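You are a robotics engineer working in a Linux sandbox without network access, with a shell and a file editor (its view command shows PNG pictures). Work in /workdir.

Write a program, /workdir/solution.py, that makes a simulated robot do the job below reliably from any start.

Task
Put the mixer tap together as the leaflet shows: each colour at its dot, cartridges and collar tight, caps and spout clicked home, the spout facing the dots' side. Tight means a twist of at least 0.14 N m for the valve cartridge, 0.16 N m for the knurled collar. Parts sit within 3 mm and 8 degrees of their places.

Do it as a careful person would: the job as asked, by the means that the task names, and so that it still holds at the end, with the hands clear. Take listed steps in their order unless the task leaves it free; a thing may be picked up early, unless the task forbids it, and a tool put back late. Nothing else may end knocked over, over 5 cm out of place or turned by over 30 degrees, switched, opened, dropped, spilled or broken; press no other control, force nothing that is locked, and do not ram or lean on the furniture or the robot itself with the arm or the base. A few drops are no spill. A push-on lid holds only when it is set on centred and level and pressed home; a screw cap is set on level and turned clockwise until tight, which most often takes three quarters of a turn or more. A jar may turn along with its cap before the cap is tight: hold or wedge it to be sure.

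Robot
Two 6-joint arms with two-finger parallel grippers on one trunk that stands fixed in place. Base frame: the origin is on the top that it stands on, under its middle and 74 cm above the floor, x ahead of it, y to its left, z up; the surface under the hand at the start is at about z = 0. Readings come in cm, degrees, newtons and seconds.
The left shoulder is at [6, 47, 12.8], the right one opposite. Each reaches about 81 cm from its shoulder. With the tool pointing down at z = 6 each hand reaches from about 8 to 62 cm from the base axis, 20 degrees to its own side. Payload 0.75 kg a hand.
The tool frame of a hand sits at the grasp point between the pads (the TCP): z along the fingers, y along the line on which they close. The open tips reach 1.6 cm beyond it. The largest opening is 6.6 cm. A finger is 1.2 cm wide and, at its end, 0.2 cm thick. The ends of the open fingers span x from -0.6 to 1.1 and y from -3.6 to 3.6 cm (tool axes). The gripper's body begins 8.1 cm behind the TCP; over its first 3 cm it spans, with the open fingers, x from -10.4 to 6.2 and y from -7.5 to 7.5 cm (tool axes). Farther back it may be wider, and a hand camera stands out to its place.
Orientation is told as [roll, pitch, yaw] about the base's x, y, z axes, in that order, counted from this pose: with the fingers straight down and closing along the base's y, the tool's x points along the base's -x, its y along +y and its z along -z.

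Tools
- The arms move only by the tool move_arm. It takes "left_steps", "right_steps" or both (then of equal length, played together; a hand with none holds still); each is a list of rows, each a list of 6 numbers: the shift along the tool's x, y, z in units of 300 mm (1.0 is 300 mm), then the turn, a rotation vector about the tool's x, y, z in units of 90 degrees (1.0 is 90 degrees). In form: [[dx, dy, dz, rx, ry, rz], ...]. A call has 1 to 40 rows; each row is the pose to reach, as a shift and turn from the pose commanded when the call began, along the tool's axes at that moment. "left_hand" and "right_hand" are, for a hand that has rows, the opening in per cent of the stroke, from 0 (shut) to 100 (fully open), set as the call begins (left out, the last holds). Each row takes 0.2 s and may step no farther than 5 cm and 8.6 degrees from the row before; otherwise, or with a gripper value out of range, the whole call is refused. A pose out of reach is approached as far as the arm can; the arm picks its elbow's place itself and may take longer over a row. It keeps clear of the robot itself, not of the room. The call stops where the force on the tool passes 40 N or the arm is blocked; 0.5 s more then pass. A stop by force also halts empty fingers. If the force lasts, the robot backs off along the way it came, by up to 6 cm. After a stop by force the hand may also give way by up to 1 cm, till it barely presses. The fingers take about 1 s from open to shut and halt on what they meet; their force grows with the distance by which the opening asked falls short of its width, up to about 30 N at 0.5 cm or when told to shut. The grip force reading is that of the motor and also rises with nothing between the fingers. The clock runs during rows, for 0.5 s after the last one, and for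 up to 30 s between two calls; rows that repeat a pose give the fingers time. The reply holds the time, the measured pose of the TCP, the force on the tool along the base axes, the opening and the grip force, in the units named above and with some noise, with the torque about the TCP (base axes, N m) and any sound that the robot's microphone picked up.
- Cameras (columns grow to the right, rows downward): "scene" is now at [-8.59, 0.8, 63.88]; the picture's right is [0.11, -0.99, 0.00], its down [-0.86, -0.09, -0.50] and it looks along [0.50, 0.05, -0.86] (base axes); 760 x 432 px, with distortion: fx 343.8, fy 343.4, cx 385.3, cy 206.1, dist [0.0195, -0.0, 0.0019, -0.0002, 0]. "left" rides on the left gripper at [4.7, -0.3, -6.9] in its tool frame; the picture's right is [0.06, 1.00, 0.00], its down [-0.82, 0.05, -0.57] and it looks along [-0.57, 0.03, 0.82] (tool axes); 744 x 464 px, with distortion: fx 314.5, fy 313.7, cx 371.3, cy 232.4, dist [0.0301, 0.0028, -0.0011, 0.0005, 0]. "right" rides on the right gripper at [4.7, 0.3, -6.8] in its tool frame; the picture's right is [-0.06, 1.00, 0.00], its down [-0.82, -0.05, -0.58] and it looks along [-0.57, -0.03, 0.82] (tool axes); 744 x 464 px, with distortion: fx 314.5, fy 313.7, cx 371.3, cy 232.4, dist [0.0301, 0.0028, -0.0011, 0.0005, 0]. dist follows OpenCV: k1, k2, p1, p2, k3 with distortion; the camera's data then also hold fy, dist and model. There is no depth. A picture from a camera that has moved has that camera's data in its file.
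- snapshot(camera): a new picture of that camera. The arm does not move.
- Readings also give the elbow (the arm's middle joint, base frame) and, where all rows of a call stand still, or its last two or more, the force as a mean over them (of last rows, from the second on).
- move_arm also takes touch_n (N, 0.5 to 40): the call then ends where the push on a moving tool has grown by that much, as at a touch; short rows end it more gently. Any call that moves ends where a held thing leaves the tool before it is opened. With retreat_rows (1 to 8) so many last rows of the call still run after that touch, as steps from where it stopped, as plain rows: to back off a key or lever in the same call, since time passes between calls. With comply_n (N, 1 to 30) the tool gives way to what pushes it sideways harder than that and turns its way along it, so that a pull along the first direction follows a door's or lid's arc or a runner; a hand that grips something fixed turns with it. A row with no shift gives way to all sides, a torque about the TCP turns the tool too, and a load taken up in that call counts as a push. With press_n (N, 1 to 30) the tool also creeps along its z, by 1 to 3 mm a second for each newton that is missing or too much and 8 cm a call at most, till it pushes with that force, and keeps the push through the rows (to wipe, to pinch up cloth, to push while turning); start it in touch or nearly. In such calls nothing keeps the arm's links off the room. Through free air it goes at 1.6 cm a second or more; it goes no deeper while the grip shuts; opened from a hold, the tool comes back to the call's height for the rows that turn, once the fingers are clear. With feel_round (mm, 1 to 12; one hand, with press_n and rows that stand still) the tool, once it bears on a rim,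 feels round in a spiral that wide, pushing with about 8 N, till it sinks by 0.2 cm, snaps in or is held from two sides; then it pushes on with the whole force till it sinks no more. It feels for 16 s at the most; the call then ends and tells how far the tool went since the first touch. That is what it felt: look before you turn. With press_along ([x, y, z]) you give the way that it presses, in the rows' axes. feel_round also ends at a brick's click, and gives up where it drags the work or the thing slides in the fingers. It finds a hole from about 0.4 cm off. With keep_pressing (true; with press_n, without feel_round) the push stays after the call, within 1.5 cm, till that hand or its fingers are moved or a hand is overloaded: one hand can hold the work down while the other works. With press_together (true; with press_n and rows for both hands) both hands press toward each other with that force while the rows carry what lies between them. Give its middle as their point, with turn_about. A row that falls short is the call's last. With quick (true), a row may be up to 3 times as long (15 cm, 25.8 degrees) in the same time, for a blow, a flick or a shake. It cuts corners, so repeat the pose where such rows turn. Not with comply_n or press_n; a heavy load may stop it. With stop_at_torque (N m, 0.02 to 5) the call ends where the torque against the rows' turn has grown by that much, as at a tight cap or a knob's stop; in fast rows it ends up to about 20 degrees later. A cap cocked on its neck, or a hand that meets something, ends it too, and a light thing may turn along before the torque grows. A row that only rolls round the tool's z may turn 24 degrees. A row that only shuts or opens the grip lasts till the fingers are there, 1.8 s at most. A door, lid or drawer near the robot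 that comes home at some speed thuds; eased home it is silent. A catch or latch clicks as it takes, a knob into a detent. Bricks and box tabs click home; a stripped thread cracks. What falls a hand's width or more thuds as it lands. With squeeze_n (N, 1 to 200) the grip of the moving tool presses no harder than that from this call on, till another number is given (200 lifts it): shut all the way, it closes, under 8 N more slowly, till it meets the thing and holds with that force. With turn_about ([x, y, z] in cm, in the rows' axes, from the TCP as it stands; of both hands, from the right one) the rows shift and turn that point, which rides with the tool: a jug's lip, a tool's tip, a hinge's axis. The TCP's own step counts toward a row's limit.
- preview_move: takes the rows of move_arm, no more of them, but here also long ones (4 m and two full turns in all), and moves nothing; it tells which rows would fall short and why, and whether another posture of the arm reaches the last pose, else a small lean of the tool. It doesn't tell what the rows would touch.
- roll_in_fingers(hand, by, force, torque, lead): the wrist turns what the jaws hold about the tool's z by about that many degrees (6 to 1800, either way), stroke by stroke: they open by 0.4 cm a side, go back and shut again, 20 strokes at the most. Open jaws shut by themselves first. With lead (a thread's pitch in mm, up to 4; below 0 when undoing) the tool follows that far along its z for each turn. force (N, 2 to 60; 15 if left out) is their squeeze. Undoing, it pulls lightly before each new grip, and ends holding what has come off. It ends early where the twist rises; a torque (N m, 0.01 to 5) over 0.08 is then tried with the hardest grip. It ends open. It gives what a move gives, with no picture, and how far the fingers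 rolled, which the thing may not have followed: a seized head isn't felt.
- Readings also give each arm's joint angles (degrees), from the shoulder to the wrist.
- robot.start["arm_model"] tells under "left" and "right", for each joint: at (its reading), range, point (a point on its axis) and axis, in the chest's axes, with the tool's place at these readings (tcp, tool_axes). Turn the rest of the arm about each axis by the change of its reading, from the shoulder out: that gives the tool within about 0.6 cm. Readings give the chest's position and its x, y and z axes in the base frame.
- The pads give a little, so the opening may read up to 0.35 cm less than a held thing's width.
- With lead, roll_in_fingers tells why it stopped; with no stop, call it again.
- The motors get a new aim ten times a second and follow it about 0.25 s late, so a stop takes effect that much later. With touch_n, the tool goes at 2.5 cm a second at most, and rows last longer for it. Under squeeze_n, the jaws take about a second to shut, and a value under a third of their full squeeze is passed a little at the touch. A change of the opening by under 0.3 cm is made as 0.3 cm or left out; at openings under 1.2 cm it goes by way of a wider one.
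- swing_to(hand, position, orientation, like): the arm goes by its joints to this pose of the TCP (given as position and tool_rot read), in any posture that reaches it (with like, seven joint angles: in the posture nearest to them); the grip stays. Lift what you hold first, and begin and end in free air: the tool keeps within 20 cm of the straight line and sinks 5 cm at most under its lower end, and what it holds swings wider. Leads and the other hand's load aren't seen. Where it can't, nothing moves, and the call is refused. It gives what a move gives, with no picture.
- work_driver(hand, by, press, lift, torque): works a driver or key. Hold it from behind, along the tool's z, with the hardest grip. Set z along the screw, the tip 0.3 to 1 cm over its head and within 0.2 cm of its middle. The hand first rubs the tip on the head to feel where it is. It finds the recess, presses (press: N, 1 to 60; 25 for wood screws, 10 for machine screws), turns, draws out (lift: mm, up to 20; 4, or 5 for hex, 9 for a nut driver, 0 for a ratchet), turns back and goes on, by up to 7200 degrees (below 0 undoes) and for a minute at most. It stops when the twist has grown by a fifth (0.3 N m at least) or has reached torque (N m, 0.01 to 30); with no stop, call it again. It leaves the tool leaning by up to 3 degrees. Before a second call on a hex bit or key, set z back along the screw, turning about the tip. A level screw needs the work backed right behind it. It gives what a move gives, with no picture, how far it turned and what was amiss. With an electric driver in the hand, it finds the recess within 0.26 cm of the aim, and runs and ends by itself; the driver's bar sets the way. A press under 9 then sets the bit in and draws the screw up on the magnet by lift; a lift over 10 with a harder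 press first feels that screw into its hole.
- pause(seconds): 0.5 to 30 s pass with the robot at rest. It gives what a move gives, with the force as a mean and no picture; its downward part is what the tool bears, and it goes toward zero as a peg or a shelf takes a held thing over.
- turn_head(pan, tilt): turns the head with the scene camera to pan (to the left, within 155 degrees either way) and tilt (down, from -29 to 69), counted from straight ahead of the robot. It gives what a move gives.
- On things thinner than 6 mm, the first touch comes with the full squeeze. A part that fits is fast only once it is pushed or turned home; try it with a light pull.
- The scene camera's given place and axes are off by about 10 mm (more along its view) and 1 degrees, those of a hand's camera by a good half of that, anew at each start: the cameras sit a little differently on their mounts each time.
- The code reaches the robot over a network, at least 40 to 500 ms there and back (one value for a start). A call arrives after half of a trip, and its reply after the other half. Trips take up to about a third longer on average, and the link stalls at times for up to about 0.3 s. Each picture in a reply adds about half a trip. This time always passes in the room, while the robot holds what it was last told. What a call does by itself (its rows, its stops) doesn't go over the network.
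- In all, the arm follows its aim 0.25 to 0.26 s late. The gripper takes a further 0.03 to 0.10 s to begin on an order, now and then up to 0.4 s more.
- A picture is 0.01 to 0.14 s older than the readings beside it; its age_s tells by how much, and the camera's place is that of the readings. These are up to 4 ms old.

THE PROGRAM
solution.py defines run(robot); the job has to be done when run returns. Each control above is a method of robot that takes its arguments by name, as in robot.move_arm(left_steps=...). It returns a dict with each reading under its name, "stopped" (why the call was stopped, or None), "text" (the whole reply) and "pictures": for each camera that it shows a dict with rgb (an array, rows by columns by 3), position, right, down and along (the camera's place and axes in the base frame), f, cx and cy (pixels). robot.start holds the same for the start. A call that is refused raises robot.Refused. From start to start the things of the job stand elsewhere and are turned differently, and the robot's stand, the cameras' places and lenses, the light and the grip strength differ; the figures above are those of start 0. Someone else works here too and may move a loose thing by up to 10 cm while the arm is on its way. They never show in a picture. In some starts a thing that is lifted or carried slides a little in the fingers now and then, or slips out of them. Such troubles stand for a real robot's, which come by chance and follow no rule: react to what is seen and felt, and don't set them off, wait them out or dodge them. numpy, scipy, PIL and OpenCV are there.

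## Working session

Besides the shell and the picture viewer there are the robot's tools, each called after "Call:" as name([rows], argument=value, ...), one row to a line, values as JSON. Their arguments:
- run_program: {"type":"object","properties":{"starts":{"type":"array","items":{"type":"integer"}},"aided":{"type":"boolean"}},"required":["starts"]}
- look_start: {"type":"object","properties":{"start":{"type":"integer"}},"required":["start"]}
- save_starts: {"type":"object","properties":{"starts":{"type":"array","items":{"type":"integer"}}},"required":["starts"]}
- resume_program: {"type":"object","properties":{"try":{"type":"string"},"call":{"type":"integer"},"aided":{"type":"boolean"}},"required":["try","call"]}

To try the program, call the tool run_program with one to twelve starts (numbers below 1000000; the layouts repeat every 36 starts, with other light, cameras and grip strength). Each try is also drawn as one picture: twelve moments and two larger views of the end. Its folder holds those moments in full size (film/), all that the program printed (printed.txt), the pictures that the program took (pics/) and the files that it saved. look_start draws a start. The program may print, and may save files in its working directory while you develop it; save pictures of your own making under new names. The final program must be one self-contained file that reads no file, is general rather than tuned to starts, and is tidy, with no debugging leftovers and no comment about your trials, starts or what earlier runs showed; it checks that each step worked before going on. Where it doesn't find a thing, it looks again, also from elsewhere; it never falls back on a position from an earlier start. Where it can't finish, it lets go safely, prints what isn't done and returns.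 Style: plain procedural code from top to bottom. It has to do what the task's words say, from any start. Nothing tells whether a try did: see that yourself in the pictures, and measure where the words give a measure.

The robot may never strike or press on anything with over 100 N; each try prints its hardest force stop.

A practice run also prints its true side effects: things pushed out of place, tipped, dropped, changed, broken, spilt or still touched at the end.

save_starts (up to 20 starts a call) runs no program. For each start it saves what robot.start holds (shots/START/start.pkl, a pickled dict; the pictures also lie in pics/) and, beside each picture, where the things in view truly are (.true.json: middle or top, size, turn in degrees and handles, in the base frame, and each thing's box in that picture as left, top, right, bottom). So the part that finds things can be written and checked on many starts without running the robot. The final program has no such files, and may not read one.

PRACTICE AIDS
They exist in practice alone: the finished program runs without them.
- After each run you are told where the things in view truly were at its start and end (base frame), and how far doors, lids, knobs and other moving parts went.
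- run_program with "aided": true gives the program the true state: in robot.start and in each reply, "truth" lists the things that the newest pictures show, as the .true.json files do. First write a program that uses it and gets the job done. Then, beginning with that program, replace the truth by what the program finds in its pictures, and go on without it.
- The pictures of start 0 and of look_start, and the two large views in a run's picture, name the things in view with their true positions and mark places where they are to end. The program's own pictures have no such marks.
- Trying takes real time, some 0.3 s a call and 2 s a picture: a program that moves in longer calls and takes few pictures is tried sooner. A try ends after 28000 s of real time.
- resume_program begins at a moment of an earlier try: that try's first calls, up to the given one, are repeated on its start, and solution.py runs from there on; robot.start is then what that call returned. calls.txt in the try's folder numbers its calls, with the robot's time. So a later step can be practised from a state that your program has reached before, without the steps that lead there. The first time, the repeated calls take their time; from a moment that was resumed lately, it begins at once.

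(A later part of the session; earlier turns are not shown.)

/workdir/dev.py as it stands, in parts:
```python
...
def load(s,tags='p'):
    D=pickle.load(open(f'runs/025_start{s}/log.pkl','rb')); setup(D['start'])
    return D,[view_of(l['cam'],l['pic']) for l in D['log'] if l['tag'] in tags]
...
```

```bash
cd /workdir && cat src/e_move.py; cat src/e_plan.py
```

```text
# ---------------------------------------------------------------- moving

SOUNDS = []


def read_tool(hand, reply):
    R = Rotation.from_euler('xyz', reply[hand + '_tool_rot'], degrees=True).as_matrix() @ DOWN
    return frame(R, reply[hand + '_position'])


def take_readings(hand, reply):
    arm = ARM[hand]
    arm['q'] = inverse(hand, read_tool(hand, reply))
    arm['width'] = reply[hand + '_gripper_width']
    arm['force'], arm['torque'] = np.array(reply[hand + '_ft_force']), np.array(reply[hand + '_wrist_torque'])
    SOUNDS.extend(re.findall('snap|pop', ' '.join(re.findall('^heard.*', reply['text'], re.MULTILINE))))


def clicked():
    """Whether the part at hand has snapped home and not popped out since."""
    return SOUNDS[-1:] == ['snap']


def heed_slip(robot, hand):
    """The load has slipped: either the fingers have caught it again by a thinner part, or it lies somewhere below them."""
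    arm, load = ARM[hand], ARM[hand]['load']
    take_readings(hand, robot.pause(seconds=1.5))
    note('  DROPPED', load['name'], (tips(hand) @ load['held'])[:3, 3], ARM[hand]['width'], DEBUG['calls'])  # DEBUG
    if arm['width'] > 0.3:
        hanging = shifted(load['held'], 2 * UP)
        load.update(width=arm['width'], held=hanging, gripped=hanging)
    else:
        load['pose'] = shifted(load['pose'], (tips(hand) @ load['held'] - load['pose'])[:3, 3] * [1, 1, 0])
        load['lost'], arm['load'] = True, None


def send(robot, hand, steps, **options):
    """One call of move_arm. Returns whether it ran to its end, without a slip."""
    arm, reply = ARM[hand], robot.move_arm(**{hand + '_steps': steps}, **options)
    take_readings(hand, reply)
    slipped = arm['load'] and ('left the tool' in reply['text'] or arm['width'] < 0.5 * arm['load']['width'])
    if slipped:
        heed_slip(robot, hand)
    if reply['stopped'] or 'out of reach' in reply['text']:
        note('STOP', hand, [l for l in reply['text'].splitlines() if l.startswith(('stopped', 'out'))])  # DEBUG
        arm['command'] = arm['q']
        return False
    return not slipped


def drive(robot, hand, aims):
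    """Send the motors through these joint angles, in rows of a size that the robot takes."""
    commands = [ARM[hand]['command']]
    for aim in aims:
        old, new = forward(hand, np.array([commands[-1], aim]))[0]
        rows = int(max(length(new[:3, 3] - old[:3, 3]) / 4.2, length(rotvec(new @ np.linalg.inv(old))) / 7.6)) + 1
        commands += list(np.linspace(commands[-1], aim, rows + 1)[1:])
    poses = forward(hand, np.array(commands))[0]
    for first in range(0, len(poses) - 1, 40):
        steps = np.linalg.inv(poses[first]) @ poses[first + 1:first + 41]
        if not send(robot, hand, np.c_[steps[:, :3, 3] / 30, rotvec(steps) / 90].tolist()):
            return False
    ARM[hand]['command'] = commands[-1]
    return True


def leads(hand, q):
    """How far each motor's aim has to lead its joint: by the sag under the weight, and either way by the friction."""
    upper, fore, roll, wrist = np.sin(np.radians([q[1] + ELBOW_BEND, q[1] + q[2], q[3], q[4]]))
    weight = 1.27 if ARM[hand]['load'] and ARM[hand]['load']['name'] == 'spout' else 1
    return (weight * np.array([0, -0.82 * upper - 0.62 * fore, -0.5 * fore, 0.5 * fore * roll * wrist, 0, 0]),
            np.array([0.18, 0.42 + 0.68 * abs(upper), 0.43, 0.12, 0.19, 0.16]))


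def follow(robot, hand, path):
    """Bring the joints through these angles, and leave them at ease, so that they don't creep on."""
    at, way, aims = ARM[hand]['q'].copy(), np.zeros(6), []
    for q in path:
        moves = np.abs(q - at) > 0.09
        way, at = np.where(moves, np.sign(q - at), way), np.where(moves, q, at)
        sag, friction = leads(hand, at)
        aims.append(at + sag + way * friction)
    q0 = ARM[hand]['q']  # DEBUG
    done = drive(robot, hand, aims + [aims[-1]] * 2 + [at + sag])
    DEBUG.setdefault('moves', []).append((hand, q0, at, way, ARM[hand]['q'], len(path), ARM[hand]['load'] and ARM[hand]['load']['name'], DEBUG['calls']))  # DEBUG
    return done


def anchor(robot, hand):
    """Rows count from the commanded pose, which can't be read and drifts; a swing to where the hand is makes it known."""
    aim = ARM[hand]['q'] + leads(hand, ARM[hand]['q'])[0]
    T = forward(hand, aim)[0]
    orientation = Rotation.from_matrix(T[:3, :3] @ DOWN).as_euler('xyz', degrees=True)
    with suppress(robot.Refused):
        take_readings(hand, robot.swing_to(hand=hand, position=T[:3, 3].tolist(), orientation=orientation.tolist(),
                                           like=np.insert(aim, 2, 0).tolist()))
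        ARM[hand]['command'] = aim
    if ARM[hand]['command'] is not aim: note('  ANCHOR REFUSED', hand, aim)  # DEBUG


def straight(hand, start, goal, step):
    """Joint angles along the straight way between two fingertip frames."""
    move = np.r_[goal[:3, 3] - start[:3, 3], rotvec(goal @ np.linalg.inv(start))]
    share = np.linspace(0, 1, int(max(length(move[:3]) / step, length(move[3:]) / 6)) + 2)[1:, None]
    R = Rotation.from_rotvec(share * move[3:], degrees=True).as_matrix() @ start[:3, :3]
    return joints_for(hand, frame(R, start[:3, 3] + share * move[:3]))


def sweep(start, goal, step=6.0):
    return np.linspace(start, goal, int(np.abs(goal - start).max() / step) + 2)[1:]


def slide(robot, hand, goal, step=0.6):
    """Move straight. The elbow and the wrist are finer than the shoulder, so they take over its smallest moves."""
    path = straight(hand, tips(hand), goal, step)
    ways = tips(hand, path[-1] + 0.01 * np.eye(6))[:, :3, 3] - tips(hand, path[-1])[:3, 3]
    for joint in (0, 1):
        spared = path[:, joint] - ARM[hand]['q'][joint]
        if np.abs(spared).max() < 0.27:
            path[:, joint] -= spared
            path[:, 2:5] += np.outer(spared, np.linalg.lstsq(ways[2:5].T, ways[joint], rcond=0.1)[0])
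    return follow(robot, hand, path)


def settle(robot, hand, goal, within):
    """Move straight, and again if need be, till the fingertips are that close to the goal as seen from above."""
    for _ in range(5):
        if not slide(robot, hand, goal, 0.5):
            return False
        if length((tips(hand) - goal)[:2, 3]) < within:
            break
    return True


def lower(robot, hand, goal):
    """Move down gently, and again if the height isn't right. Returns how far above the goal the hand is held up."""
    for attempt in range(4):
        if not slide(robot, hand, goal, 0.3):
            return np.inf
        short = (tips(hand) - goal)[2, 3]
        DEBUG['shorts'] = DEBUG.get('shorts', [])[:attempt] + [round(short, 2)]  # DEBUG
        if not 0.12 < abs(short) < 0.7 or short > 0 and attempt == 2:
            break
    return short


def wriggle(robot, hand, goal, radius):
    """Move straight, while the wrist leads the fingertips round in small circles."""
    path = straight(hand, tips(hand), goal, 0.025)
    circles = turn(2, 50 * np.arange(len(path)))[:, :2, 0] / [np.sin(np.radians(path[0, 4])), 1]
    path[:-1, 3:5] += np.degrees(radius / HAND_LENGTH) * circles[:-1]
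    return follow(robot, hand, path)


def feel_height(robot, hand, touching):
    """Touch a level surface lightly. Returns how much higher the fingertips meet it than at the expected frame."""
    for depth in (0.3, 0.6, 0.9):
        slide(robot, hand, shifted(touching, -depth * UP), 0.3)
        height = (tips(hand) - touching)[2, 3]
        if height + depth > 0.28:
            break
    note('  felt %.2f' % height, depth, ARM[hand]['force'])  # DEBUG
    return height


def relax(robot, hand):
    drive(robot, hand, [ARM[hand]['q'] + leads(hand, ARM[hand]['q'])[0]])


def jaws(robot, hand, width, squeeze=200):
    return send(robot, hand, [[0] * 6], squeeze_n=squeeze, **{hand + '_hand': 100 * min(width / FULL_OPENING, 1)})


def aloft(hand, reach, bearing, height, heading, pitch):
    """Joint angles for a pose that is told from the shoulder, alike for both arms."""
    place = shoulder(hand) * [1, 1, 0] + reach * turn(2, SIDE[hand] * bearing)[:, 0] + height * UP
    return joints_for(hand, tip_frame(place, SIDE[hand] * (bearing + heading), pitch))


# ---------------------------------------------------------------- keeping clear of things

def block(low, high, spacing):
    """Points that fill a box."""
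    axes = [np.linspace(a, b, int((b - a) / spacing) + 2) for a, b in zip(low, high)]
    return np.stack(np.meshgrid(*axes), -1).reshape(-1, 3)


def filling(shape, spacing):
    """Points that fill a shape's solids."""
    points = []
    for s in shape:
        radius = s['radii'][0]
        box = block((-radius, -radius, 0), (radius, radius, s['height']), spacing)
        box[:, :2] *= (np.abs(box[:, :2]).max(1) / np.maximum(length(box[:, :2]), 1e-6))[:, None]
        points.append(carry(s['T'], box))
    return np.concatenate(points)


def furnish():
    """Note what stands still, and the bounds beyond which walls may begin."""
    leaflet, tap = WORLD['leaflet'], WORLD['tap']
    robot_body = [solid(0, 1, 5.5), solid(1, 60, 6.2)]
    for hand in SIDE:
        base = [solid(0, 1.5, 11.1), solid(1.5, 13, 10.6), solid(13, 20, 6.5)]
        robot_body += moved(base, frame(p=shoulder(hand) * [1, 1, 0]))
    stands = [carry(thing['pose'], block((-2.7, -2.7, 0), (2.7, 2.7, 2.6), 0.5))
              for thing in WORLD['things'] if thing['name'] == 'spout']
    WORLD['fixtures'] = np.concatenate(stands + [
        carry(tap, block(*BOARD, 0.5)), carry(tap, block((-2.9, -10.6, 2.4), (2.9, 10.6, 4.4), 0.5)),
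        carry(tap, block((-1.5, -14.2, 0), (1.5, 14.2, 0.7), 0.5)), carry(tap, filling(SHAPES['bosses'], 0.4)),
        carry(WORLD['rack'], block(*RACK, 0.3)), carry(leaflet, block((-SHEET[0] - 0.3, 0, -0.6), SHEET + [0.3, 1, 0], 0.6)),
        filling(robot_body, 1.2)])
    places = np.array([thing['pose'][:3, 3] for thing in WORLD['things']])
    WORLD['bounds'] = [max(places[:, 0].max() + 6, leaflet[0, 3] + 18), max(places[:, 1].max() + 9, 57),
                       max(9 - places[:, 1].min(), 62)]


def obstacles(without=None):
    """Points on everything but the given thing: the fixtures, the parts, and a hand that holds one of them."""
    parts = [carry(thing['pose'], filling(SHAPES[thing['name']], 0.3)) for thing in WORLD['things'] if thing is not without]
    hands = [carry(tips(hand), np.r_[HAND_BODY, finger_points(ARM[hand]['width'])[:, :3]])
             for hand in SIDE if ARM[hand]['load'] and ARM[hand]['load'] is not without]
    return cKDTree(np.concatenate([WORLD['fixtures']] + parts + hands))


def finger_points(opening):
    """Points on both fingers in the fingertips' frame, each with the distance that counts as a touch."""
    return np.array([[x, side * (opening / 2 + y), -d, 0.15 + 0.08 * taper]
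                     for d in np.r_[0:3:0.5, 3:13:1.0] for taper in [min(d, 8.8)] for side in (-1, 1)
                     for x in np.linspace(max(-0.5 - 0.37 * d, -3.4), 0.5 + 0.2 * taper, 3) for y in (0, 0.2 + 0.45 * taper)])


HAND_BODY = np.concatenate([block(low, high, 1.8) for low, high in [
    ((-2.9, -5.4, -12.1), (2.1, 5.4, -8.9)), ((3.8, -2.2, -11.1), (5.8, 2.2, -8.9)),
    ((-11.4, -2.5, -16.1), (-3, 2.5, -11.1)), ((-4.2, -3.8, -21), (3.4, 3.8, -13.5))]])


def distance_to_room(points, room, most):
    ahead, left, right = WORLD['bounds']
    return np.min([room.query(points, distance_upper_bound=most)[0], ahead - points[..., 0],
                   left - points[..., 1], right + points[..., 1]], 0)


def gaps(hand, q, opening, room, load=np.zeros((0, 3))):
    """The room that is left round the arm, the hand and the points of its load, for each set of joint angles."""
    T, fingers = tips(hand, q), finger_points(opening)
    body, elbow = carry(T, HAND_BODY), forward(hand, q)[1]
    forearm = np.linspace(elbow, T[..., :3, 3] - 21.6 * T[..., :3, 2], 5, axis=-2)
    return np.concatenate([distance_to_room(carry(T, fingers[:, :3]), room, 3) - fingers[:, 3],
                           np.minimum(distance_to_room(body, room, 3.5), body[..., 2] + 0.2) - 0.8,
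                           distance_to_room(carry(T, load), room, 2.5) - 0.2,
                           distance_to_room(forearm, room, 7) - 4.5], -1).min(-1).clip(None, 2)


def strain(hand, frames):
    """How awkward it is for an arm to bring its fingertips to these frames; infinite where it can't."""
    q, lean = joints_for(hand, frames), np.degrees(np.arccos(np.clip(-frames[..., 2, 2], -1, 1)))
    spare = np.minimum(q - JOINT_LOW, JOINT_HIGH - q) / [6, 10, 15, 30, 15, 40]
    cost = (np.maximum(1 - spare, 0) ** 2).sum(-1) + (lean / 45) ** 2 + (q[..., 3] / 120) ** 2 + (q[..., 5] / 200) ** 2
    cost += np.maximum(5 - q[..., 2] / 12, 0) ** 2  # a stretched arm is unsteady
    return np.where(in_range(q) & (lean < 57) & (np.abs(frames[..., 2, 1]) < 0.18), cost, np.inf)


def backed(T, cm):
    return T @ frame(p=[0, 0, -cm])


def visit_cost(hand, frames, opening, room, extra=0.0, most=24, limit=np.inf):
    """The cost of coming to each frame, along the tool's axis or from above. Only the cheapest few are checked and count."""
    stages = np.array([frames, backed(frames, 2), backed(frames, HOVER), shifted(frames, LIFT * UP)])
    rough, cost = strain(hand, stages).max(0) + extra, np.full(len(frames), np.inf)
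    best = [k for k in np.argsort(rough)[:most] if rough[k] < limit]
    if best:
        gap = gaps(hand, joints_for(hand, stages[:, best]), opening, room).min(0)
        cost[best] = rough[best] + np.where(gap > 0.1, 5 * np.maximum(1 - gap / 1.3, 0) ** 2, np.inf)
    return cost


def raised(hand, q, height):
    """The joint angles with the fingertips at least that high, and drawn in as far as that needs."""
    T = tips(hand, q)
    inward = (shoulder(hand) - T[:3, 3]) * [1, 1, 0]
    shifts = max(height - T[2, 3], 0) * UP + np.arange(0, 20, 2)[:, None] * inward / length(inward)
    choices = joints_for(hand, shifted(T, shifts))
    return choices[in_range(choices, 0.5).argmax()] if in_range(choices, 0.5).any() and T[2, 3] < height else q


def route(hand, goal, opening, room, load):
    """The lowest way to the joint angles that keeps well clear of everything: its corners, and whether it is free."""
    start, routes = ARM[hand]['q'], []
    vias = [[raised(hand, start, height), raised(hand, goal, height)] for height in (0, 6, 9, 12, 15, 19, 23, 26)]
    vias += [[first[0], aloft(hand, *middle), last[1]] for first in vias[1::2] for last in vias[1::2] for middle in WAYPOINTS]
    for via in vias:
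        corners = [start] + via + [goal]
        q = np.concatenate([sweep(a, b, 1.5) for a, b in zip(corners, corners[1:])])
        T, gap = tips(hand, q), gaps(hand, q, opening, room, load)
        gap = np.minimum(gap, carry(T, np.r_[load, [[0, 0, 0]]])[..., 2].min(-1))
        ends = np.minimum(length(T[:, :3, 3] - T[0, :3, 3]) / 5 + gap[0], length(T[:, :3, 3] - T[-1, :3, 3]) / 5 + gap[-1])
        lack = np.maximum(np.minimum(ends - 0.3, 1.9) - gap, 0)
        routes.append((corners[1:], np.all((gap > 0) | (lack < 0.3)), np.sum(lack ** 3)))
        DEBUG['lack'] = routes[-1] is min(routes, key=lambda r: (not r[1], r[2])) and (lack.max(), gap[lack.argmax()]) or DEBUG['lack']  # DEBUG
        if lack.max() == 0:
            break
    return min(routes, key=lambda r: (not r[1], r[2]))[:2]


# ---------------------------------------------------------------- choosing grips and ways

def grips(name):
    """The ways to hold a thing, each with the fingertips' frame in the thing's and a rank: 0 if it can be fitted from
    that grip, 1 if it can only be put elsewhere, 2 if that is a makeshift for tight places."""
    part, found = PARTS[name], []

    def add(rank, point, heading, pitch, width, cost, room=1.4, bite=0.3):
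        found.append({'T': backed(tip_frame(point, heading, pitch), -bite), 'heading': heading, 'width': width,
                      'opening': min(width + room, FULL_OPENING), 'rank': rank, 'cost': cost})
    if name == 'spout':
        for heading in (0, 180):
            for pitch in range(-55, 46, 5):
                add(0, arch(75), heading, pitch, part['width'], 0, bite=1.0)
        return found
    for pitch in range(-55, 46, 5) if name in STEADY else range(-90, 91, 5) if name in REVERSIBLE else range(-180, 180, 5):
        rise = (0.3 + 0.3 * abs(np.sin(np.radians(pitch)))) * UP
        point, heading = part['tip'] * UP + rise, 45 * (name == 'handle')
        if abs(pitch) > 55:  # the thing lies, or is upturned: the fingertips keep back from its top
            point = np.minimum(point, np.maximum((height_of(name) - 0.25) * UP - rise, 0.4 * UP))
        if name == 'handle' and abs(pitch) > 15:
            add(1, 0.6 * UP + rise, 0, pitch, 5.5, 1)
        elif pitch % 10 == 0 or abs(pitch) > 30:
            add(int(abs(pitch) > 10), point, heading, pitch, part['width'], abs(pitch) / 40 * (abs(pitch) <= 10))
            for skew in (0,) if 'cartridge' in name or abs(pitch) > 55 else (-5, 0, 5):
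                add(2, point, heading + skew, pitch, part['width'], 1, room=0.7)
        if 'cartridge' in name and abs(pitch) <= 90:
            add(2, 4.4 * UP, 0, pitch, 0.8, 1, room=0.8)
        if 'cartridge' in name and abs(pitch) >= 90:
            add(2, 0.15 * UP, 0, pitch, 1.8, 2, room=0.8)
        if 'cartridge' in name and abs(pitch) == 90:
            add(2, 1.8 * UP, 0, pitch, part['width'], 4, room=0.8, bite=-0.3)
        for heading in [*range(-30, 31, 15), *range(150, 211, 15)] if name == 'handle' and pitch % 10 == 5 else ():
            add(2, [2.4, 0, 0.45] + rise, heading, pitch, 1.1, 2, room=1.0)
        for heading in (90, -90) if name == 'base ring' and pitch % 10 == 5 else ():
            add(2, point + [1.95, 0, 0], heading, pitch, 0.7, 2, room=1.0)
    return found


def symmetries(name):
    turns = yawed({'handle': range(0, 360, 90), 'spout': [0]}.get(name, range(0, 360, 15)))
    return np.r_[turns, turns @ upside_down(name)] if name in REVERSIBLE else turns


def fitting(hand, boss, name, grip, room):
    """The cost of fitting a thing from this grip, and the thing's turn about its boss as it goes on."""
    part = PARTS[name]
    if name == 'spout':
        turns = np.arange(0, 360, 10)
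        frames = shifted(WORLD['tap'] @ yawed(turns), (part['release'] + 1.6) * UP) @ grip['T']
        cost = visit_cost(hand, frames, grip['opening'], room, np.abs(turns - 180) / 180)
        return cost.min(), turns[cost.argmin()]
    if (hand, boss) not in WORLD['seats']:
        return np.inf, 0
    angle = SIDE[hand] * WORKING_HEADING - grip['heading']
    heights = np.outer([part['release'], part['rims'][0] + ENTRY], UP)
    return strain(hand, shifted(WORLD['seats'][hand, boss] @ yawed(angle), heights) @ grip['T']).max(), angle


def resting_places(name, boss, room):
    """Free places on the table, each with the cost of getting the thing on from there to its boss: first upright ones;
    then, for a thing that can't be stood up from where it lies, ones on its side; last, ones upside down."""
    spots = TABLE[::8, ::8][open_table()[::8, ::8]]
    free = room.query(spots + UP)[0] - max(length(filling(SHAPES[name], 1)[:, :2]))
    keep = (free > 1.8) & (spots[:, 0] > 8) & (spots[:, 0] < 50) & (np.abs(spots[:, 1]) < 42)
    spots, crowding = spots[keep], 3 * np.maximum(1 - free[keep] / 5, 0) ** 2
    onward, plain = np.full(len(spots), np.inf), min(grips(name), key=lambda grip: (grip['rank'], grip['cost']))
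    for hand in SIDE:
        frames = tip_frame(spots + (PARTS[name]['tip'] + HOVER) * UP, SIDE[hand] * WORKING_HEADING)
        taking = np.maximum(strain(hand, frames), strain(hand, shifted(frames, -HOVER * UP)))
        onward = np.minimum(onward, 2 * taking + fitting(hand, boss, name, plain, room)[0])
    ready, turns = np.isfinite(onward), symmetries(name)[:24]
    onward[~ready] = onward.min() + 8 + 0.2 * cKDTree(spots[ready]).query(spots[~ready])[0]
    places, costs = (frame(p=spots)[:, None] @ turns).reshape(-1, 4, 4), np.repeat(onward + crowding, len(turns))
    yield places, costs
    if name not in STEADY:
        lying = (frame(p=spots[crowding < 0.5])[:, None] @ on_its_side(name)[::2]).reshape(-1, 4, 4)
        frames, opening = lying @ tip_frame((PARTS[name]['tip'] + 0.35) * UP, 180, 40), PARTS[name]['width'] + 1.8
        righting = np.min([visit_cost(hand, frames, opening, room, most=200) for hand in SIDE], 0)
        yield (lying[:, None] @ yawed([0, 180])).reshape(-1, 4, 4), np.repeat(righting + 8, 2)
    if name in CUPPED:
        yield places @ upside_down(name), costs + 16


def plan(thing, boss):
    """The best next move for a thing: a hand, a grip, the turn of the thing within its symmetry, and either nothing more,
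    to fit it at once, or a place on the table from where it can be taken better."""
    name, room, picks = thing['name'], obstacles(thing), []
    turns, best, on_table = symmetries(name), {'cost': np.inf}, thing['pose'][2, 3] < 4
    for rank, good_enough in enumerate([RELAY_COST, 3 * RELAY_COST, np.inf]):
        for hand in SIDE:
            for grip in [grip for grip in grips(name) if grip['rank'] == rank]:
                frames = thing['pose'] @ turns @ grip['T']
                cost = visit_cost(hand, frames, grip['opening'], room, grip['cost'] + setbacks(thing, hand, frames), limit=best['cost'])
                if cost.min() < best['cost']:
                    picks.append({'cost': cost.min(), 'hand': hand, 'grip': grip, 'turn': turns[cost.argmin()], 'place': None})
                    onward, angle = fitting(hand, boss, name, grip, room) if rank == 0 and on_table else (np.inf, 0)
                    best = min(best, dict(picks[-1], cost=cost.min() + onward, angle=angle), key=lambda move: move['cost'])
        for places, onward in resting_places(name, boss, room) if rank and name != 'spout' else ():
            for move in sorted(picks, key=lambda move: move['cost']):
                allowed = best['cost'] - RELAY_COST - move['cost']
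                worth, grip = onward < allowed, move['grip']
                if worth.any():
                    cost = visit_cost(move['hand'], places[worth] @ grip['T'], grip['opening'], room, onward[worth], 60, allowed)
                    if cost.min() < allowed:
                        best = dict(move, cost=RELAY_COST + move['cost'] + cost.min(), place=places[worth][cost.argmin()])
            if 'hand' in best:
                break
        if best['cost'] < good_enough:
            return best
    return None


def swivelled(hand, angles):
    """Turns about the middle boss, where that arm finds it."""
    axis = WORLD['seats'].get((hand, 'middle'), WORLD['tap'])
    return axis @ yawed(angles) @ np.linalg.inv(axis)


def plan_swivel(spout, angle):
    """The hand and the grip that can turn the fitted spout farthest toward that angle, and by how much."""
    room, angles, choices = obstacles(spout), np.linspace(0, angle, int(abs(angle) / 4.5) + 2), []
    for hand in SIDE:
        for grip in grips('spout'):
            frames = swivelled(hand, angles) @ spout['pose'] @ grip['T']
            cost = np.maximum.accumulate(visit_cost(hand, frames, grip['opening'], room, most=len(frames)))[1:]
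            cost += np.abs(angle - angles[1:]) / 4 + 3 * (angles[1:] != angle) + setbacks(spout, hand, frames[:1])
            choices.append({'cost': cost.min(), 'hand': hand, 'grip': grip, 'turn': np.eye(4), 'angle': angles[1 + cost.argmin()]})
    return min([move for move in choices if np.isfinite(move['cost'])], key=lambda move: move['cost'], default=None)


def viewpoints(hand, point):
    """Two postures in which a hand's camera looks down aslant at a point, from different sides."""
    headings, pitches, away = [values.ravel() for values in np.meshgrid(np.arange(0, 360, 10), [-40, -48, -56], [15, 17.5, 20, 23])]
    eyes = point - away[:, None] * turn(2, headings)[..., 0] + 8.5 * UP
    frames = tip_frame(eyes, headings, pitches) @ frame(p=ARM[hand]['tips'][:3, 3] - ARM[hand]['mount'][:3, 3])
    cost = strain(hand, frames) + away / 4
    gap = gaps(hand, joints_for(hand, frames[np.isfinite(cost)]), FULL_OPENING, obstacles())
    cost[np.isfinite(cost)] += np.where(gap > 0.7, 2 * (2 - gap), np.inf)
    pairs = cost[:, None] + cost + 12 * np.cos(np.radians(headings[:, None] - headings)) ** 2
    best = sorted(np.unravel_index(pairs.argmin(), pairs.shape), key=lambda k: -cost[k])
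    return list(joints_for(hand, frames[best])) if np.isfinite(pairs.min()) else []


def setbacks(thing, hand, frames):
    """An extra cost for grips like those that were tried in vain on this thing where it lies."""
    cost = np.zeros(len(frames))
    for other, T in thing.get('tried', []):
        near = np.exp(-(length((frames - T)[:, :3, 3]) / 1.5) ** 2)
        cost += near * (2 + 5 * (other == hand) * np.exp(-(length(rotvec(frames @ np.linalg.inv(T))) / 20) ** 2))
    return cost
```

```bash
cd /workdir && for s in 157 158 163; do echo == $s; ls runs/072_start$s/pics | grep png | tail -75 | tr '\n' ' '; echo; done; cat runs/072_start157/pics/$(ls runs/072_start157/pics | grep json | tail -1)
```

```text
== 157
517_left.png 521_left.png 527_left.png 548_left.png 551_left.png 557_right.png 559_right.png 564_right.png 571_right.png 596_right.png 598_right.png 605_left.png 609_left.png 612_left.png 615_left.png 618_left.png 621_left.png 624_left.png 629_left.png 631_left.png 636_left.png 643_left.png 662_left.png 664_left.png 670_right.png 672_right.png 676_right.png 683_right.png 707_right.png 709_right.png 715_left.png 717_left.png 722_left.png 729_left.png 739_left.png 741_left.png 747_right.png 749_right.png 753_right.png 760_right.png 769_right.png 771_right.png 776_right.png 778_right.png 784_right.png 791_right.png 806_left.png 808_left.png 813_left.png 820_left.png 843_right.png 845_right.png 850_right.png 856_right.png 865_right.png 867_right.png 871_right.png 877_right.png 902_right.png 904_right.png 910_right.png 915_right.png 917_right.png 932_left.png 934_left.png 938_left.png 944_left.png 957_right.png 959_right.png 965_right.png 972_right.png 989_right.png 991_right.png 997_right.png 999_right.png 
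== 158
394_left.png 401_left.png 414_right.png 416_right.png 423_right.png 430_right.png 546_left.png 548_left.png 554_left.png 560_left.png 571_left.png 574_left.png 578_left.png 585_left.png 603_left.png 605_left.png 612_right.png 614_right.png 618_right.png 624_right.png 648_right.png 650_right.png 657_right.png 659_right.png 664_right.png 671_right.png 679_right.png 705_right.png 707_right.png 711_right.png 713_right.png 718_right.png 724_right.png 744_right.png 747_right.png 753_left.png 755_left.png 762_left.png 774_left.png 777_left.png 780_left.png 784_left.png 787_left.png 790_left.png 794_left.png 796_left.png 800_left.png 807_left.png 820_left.png 822_left.png 829_right.png 831_right.png 835_right.png 842_right.png 852_right.png 854_right.png 859_right.png 861_right.png 866_right.png 872_right.png 887_left.png 889_left.png 893_left.png 899_left.png 922_left.png 924_left.png 928_left.png 934_left.png 945_right.png 947_right.png 952_right.png 958_right.png 970_right.png 994_left.png 996_left.png 
== 163
412_left.png 424_left.png 427_left.png 431_left.png 437_left.png 450_right.png 452_right.png 456_right.png 462_right.png 581_left.png 583_left.png 587_left.png 593_left.png 602_left.png 604_left.png 608_left.png 615_left.png 634_left.png 636_left.png 642_right.png 644_right.png 649_right.png 656_right.png 683_right.png 685_right.png 692_left.png 694_left.png 698_left.png 705_left.png 724_left.png 726_left.png 733_right.png 735_right.png 742_right.png 749_right.png 768_right.png 770_right.png 776_left.png 778_left.png 782_left.png 788_left.png 798_left.png 800_left.png 805_left.png 812_left.png 822_left.png 824_left.png 830_right.png 832_right.png 837_right.png 843_right.png 852_right.png 854_right.png 859_right.png 861_right.png 865_right.png 871_right.png 885_left.png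 887_left.png 891_left.png 897_left.png 919_left.png 921_left.png 925_left.png 930_left.png 943_right.png 945_right.png 951_right.png 958_right.png 982_left.png 987_left.png 990_left.png 993_left.png 996_left.png 999_left.png 
{"position": [19.75, -23.65, 10.84], "right": [-0.8672, 0.4965, -0.0374], "down": [0.3857, 0.7173, 0.5802], "along": [0.3149, 0.4888, -0.8136], "f": 314.5, "cx": 371.3, "cy": 232.4, "fy": 313.7, "dist": [0.0301, 0.0028, -0.0011, 0.0005, 0], "model": "radial", "age_s": 0.035}
```

```bash
cd /workdir && cat > mont.py <<'EOF'
import sys, glob, re, cv2, numpy as np, json
run, lo, hi = sys.argv[1], int(sys.argv[2]), int(sys.argv[3])
cols = int(sys.argv[4]) if len(sys.argv) > 4 else 4
crop = len(sys.argv) > 5
fs = sorted([(int(re.findall(r'(\d+)_(\w+)\.png', f)[0][0]), f) for f in glob.glob(f'runs/{run}/pics/*.png')])
fs = [(n, f) for n, f in fs if lo <= n <= hi]
ims = []
for n, f in fs:
    im = cv2.imread(f)
    j = json.load(open(f[:-4] + '.json'))
    if crop: im = cv2.resize(im[110:350, 200:560], (480, 320))
    else: im = cv2.resize(im, (480, 300))
    cv2.putText(im, f'{n} {f.split("_")[-1][0]} {j["position"]}', (4, 16), 0, 0.5, (0, 0, 255), 1)
    ims.append(im)
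while len(ims) % cols: ims.append(np.zeros_like(ims[0]))
cv2.imwrite(sys.argv[6] if len(sys.argv) > 6 else 'tmp/m.png', np.vstack([np.hstack(ims[i:i + cols]) for i in range(0, len(ims), cols)]))
print([n for n, f in fs])
EOF
python3 mont.py 072_start157 985 1200 5; cp tmp/m.png tmp/m157.png; python3 mont.py 072_start158 965 1200 5; cp tmp/m.png tmp/m158.png; python3 mont.py 072_start163 880 1200 5; cp tmp/m.png tmp/m163.png; sed -n 985,1105p runs/072_start157/calls.txt | awk '{printf "%s:%s:%s ", $1,$2,substr($4,1,2)}'
```

```text
[989, 991, 997, 999, 1004, 1011, 1030, 1032, 1038, 1040, 1044, 1051, 1060, 1064, 1067, 1071, 1074, 1077, 1080, 1085, 1088, 1091, 1094, 1097, 1100, 1103, 1106, 1112, 1115, 1118, 1121, 1124, 1127, 1130, 1133, 1136, 1140, 1143, 1146, 1151, 1154, 1157, 1160, 1163, 1166, 1169]
[970, 994, 996, 1002, 1006, 1016, 1018, 1022, 1030, 1064, 1070, 1073, 1076, 1079, 1082, 1087, 1090, 1093, 1096, 1102, 1105, 1108, 1111, 1116, 1119, 1122, 1125, 1128, 1131, 1134, 1137, 1142, 1145, 1148, 1151, 1154, 1157, 1161, 1164, 1167, 1170, 1173]
[885, 887, 891, 897, 919, 921, 925, 930, 943, 945, 951, 958, 982, 987, 990, 993, 996, 999, 1002]
985:2106.8:mo 986:2107.1:sn 987:2109.9:mo 988:2112.0:mo 989:2113.0:mo 990:2114.3:mo 991:2117.5:mo 992:2118.9:mo 993:2120.0:sw 994:2123.1:mo 995:2123.4:sn 996:2124.9:sw 997:2130.3:mo 998:2131.7:mo 999:2132.1:sn 1000:2133.5:sw 1001:2136.0:mo 1002:2136.3:sn 1003:2137.7:sw 1004:2140.2:mo 1005:2141.9:mo 1006:2142.2:sn 1007:2143.6:sw 1008:2151.6:mo 1009:2152.0:sn 1010:2153.4:sw 1011:2156.3:mo 1012:2156.7:sn 1013:2158.1:sw 1014:2161.0:mo 1015:2161.3:sn 1016:2177.5:sw 1017:2186.5:mo 1018:2187.6:mo 1019:2187.9:sn 1020:2189.3:sw 1021:2194.8:mo 1022:2195.2:sn 1023:2196.6:sw 1024:2199.1:mo 1025:2199.4:sn 1026:2200.8:sw 1027:2203.4:mo 1028:2203.7:sn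 1029:2205.1:sw 1030:2210.2:mo 1031:2210.6:sn 1032:2211.9:sw 1033:2215.0:mo 1034:2215.4:sn 1035:2216.8:sw 1036:2222.0:mo 1037:2222.3:sn 1038:2223.7:sw 1039:2226.4:mo 1040:2226.8:sn 1041:2245.9:sw 1042:2251.3:mo 1043:2252.3:sw 1044:2259.2:mo 1045:2260.6:mo 1046:2261.0:sn 1047:2262.4:sw 1048:2265.9:mo 1049:2266.2:sn 1050:2267.6:sw 1051:2270.7:mo 1052:2271.1:sn 1053:2272.5:sw 1054:2275.6:mo 1055:2275.9:sn 1056:2277.3:sw 1057:2282.1:mo 1058:2282.4:sn 1059:2283.8:sw 1060:2286.2:mo 1061:2286.5:sn 1062:2288.0:sw 1063:2291.5:mo 1064:2291.8:sn 1065:2293.3:sw 1066:2295.8:mo 1067:2296.1:sn 1068:2297.5:sw 1069:2299.8:mo 1070:2300.2:sn 1071:2301.6:sw 1072:2304.5:mo 1073:2304.9:sn 1074:2306.3:sw 1075:2310.6:mo 1076:2310.9:sn 1077:2312.3:sw 1078:2315.1:mo 1079:2315.5:sn 1080:2316.9:sw 1081:2322.3:mo 1082:2323.3:sw 1083:2329.3:mo 1084:2329.6:sn 1085:2331.0:sw 1086:2336.1:mo 1087:2336.5:sn 1088:2337.9:sw 1089:2339.8:mo 1090:2340.2:sn 1091:2341.6:sw 1092:2344.7:mo 1093:2345.1:sn 1094:2346.5:sw 1095:2348.8:mo 1096:2349.1:sn 1097:2350.5:sw 1098:2353.9:mo 1099:2354.2:sn 1100:2355.6:sw 1101:2357.7:mo 1102:2358.0:sn 1103:2381.0:sw 1104:2382.1:sw 1105:2385.8:mo 
```

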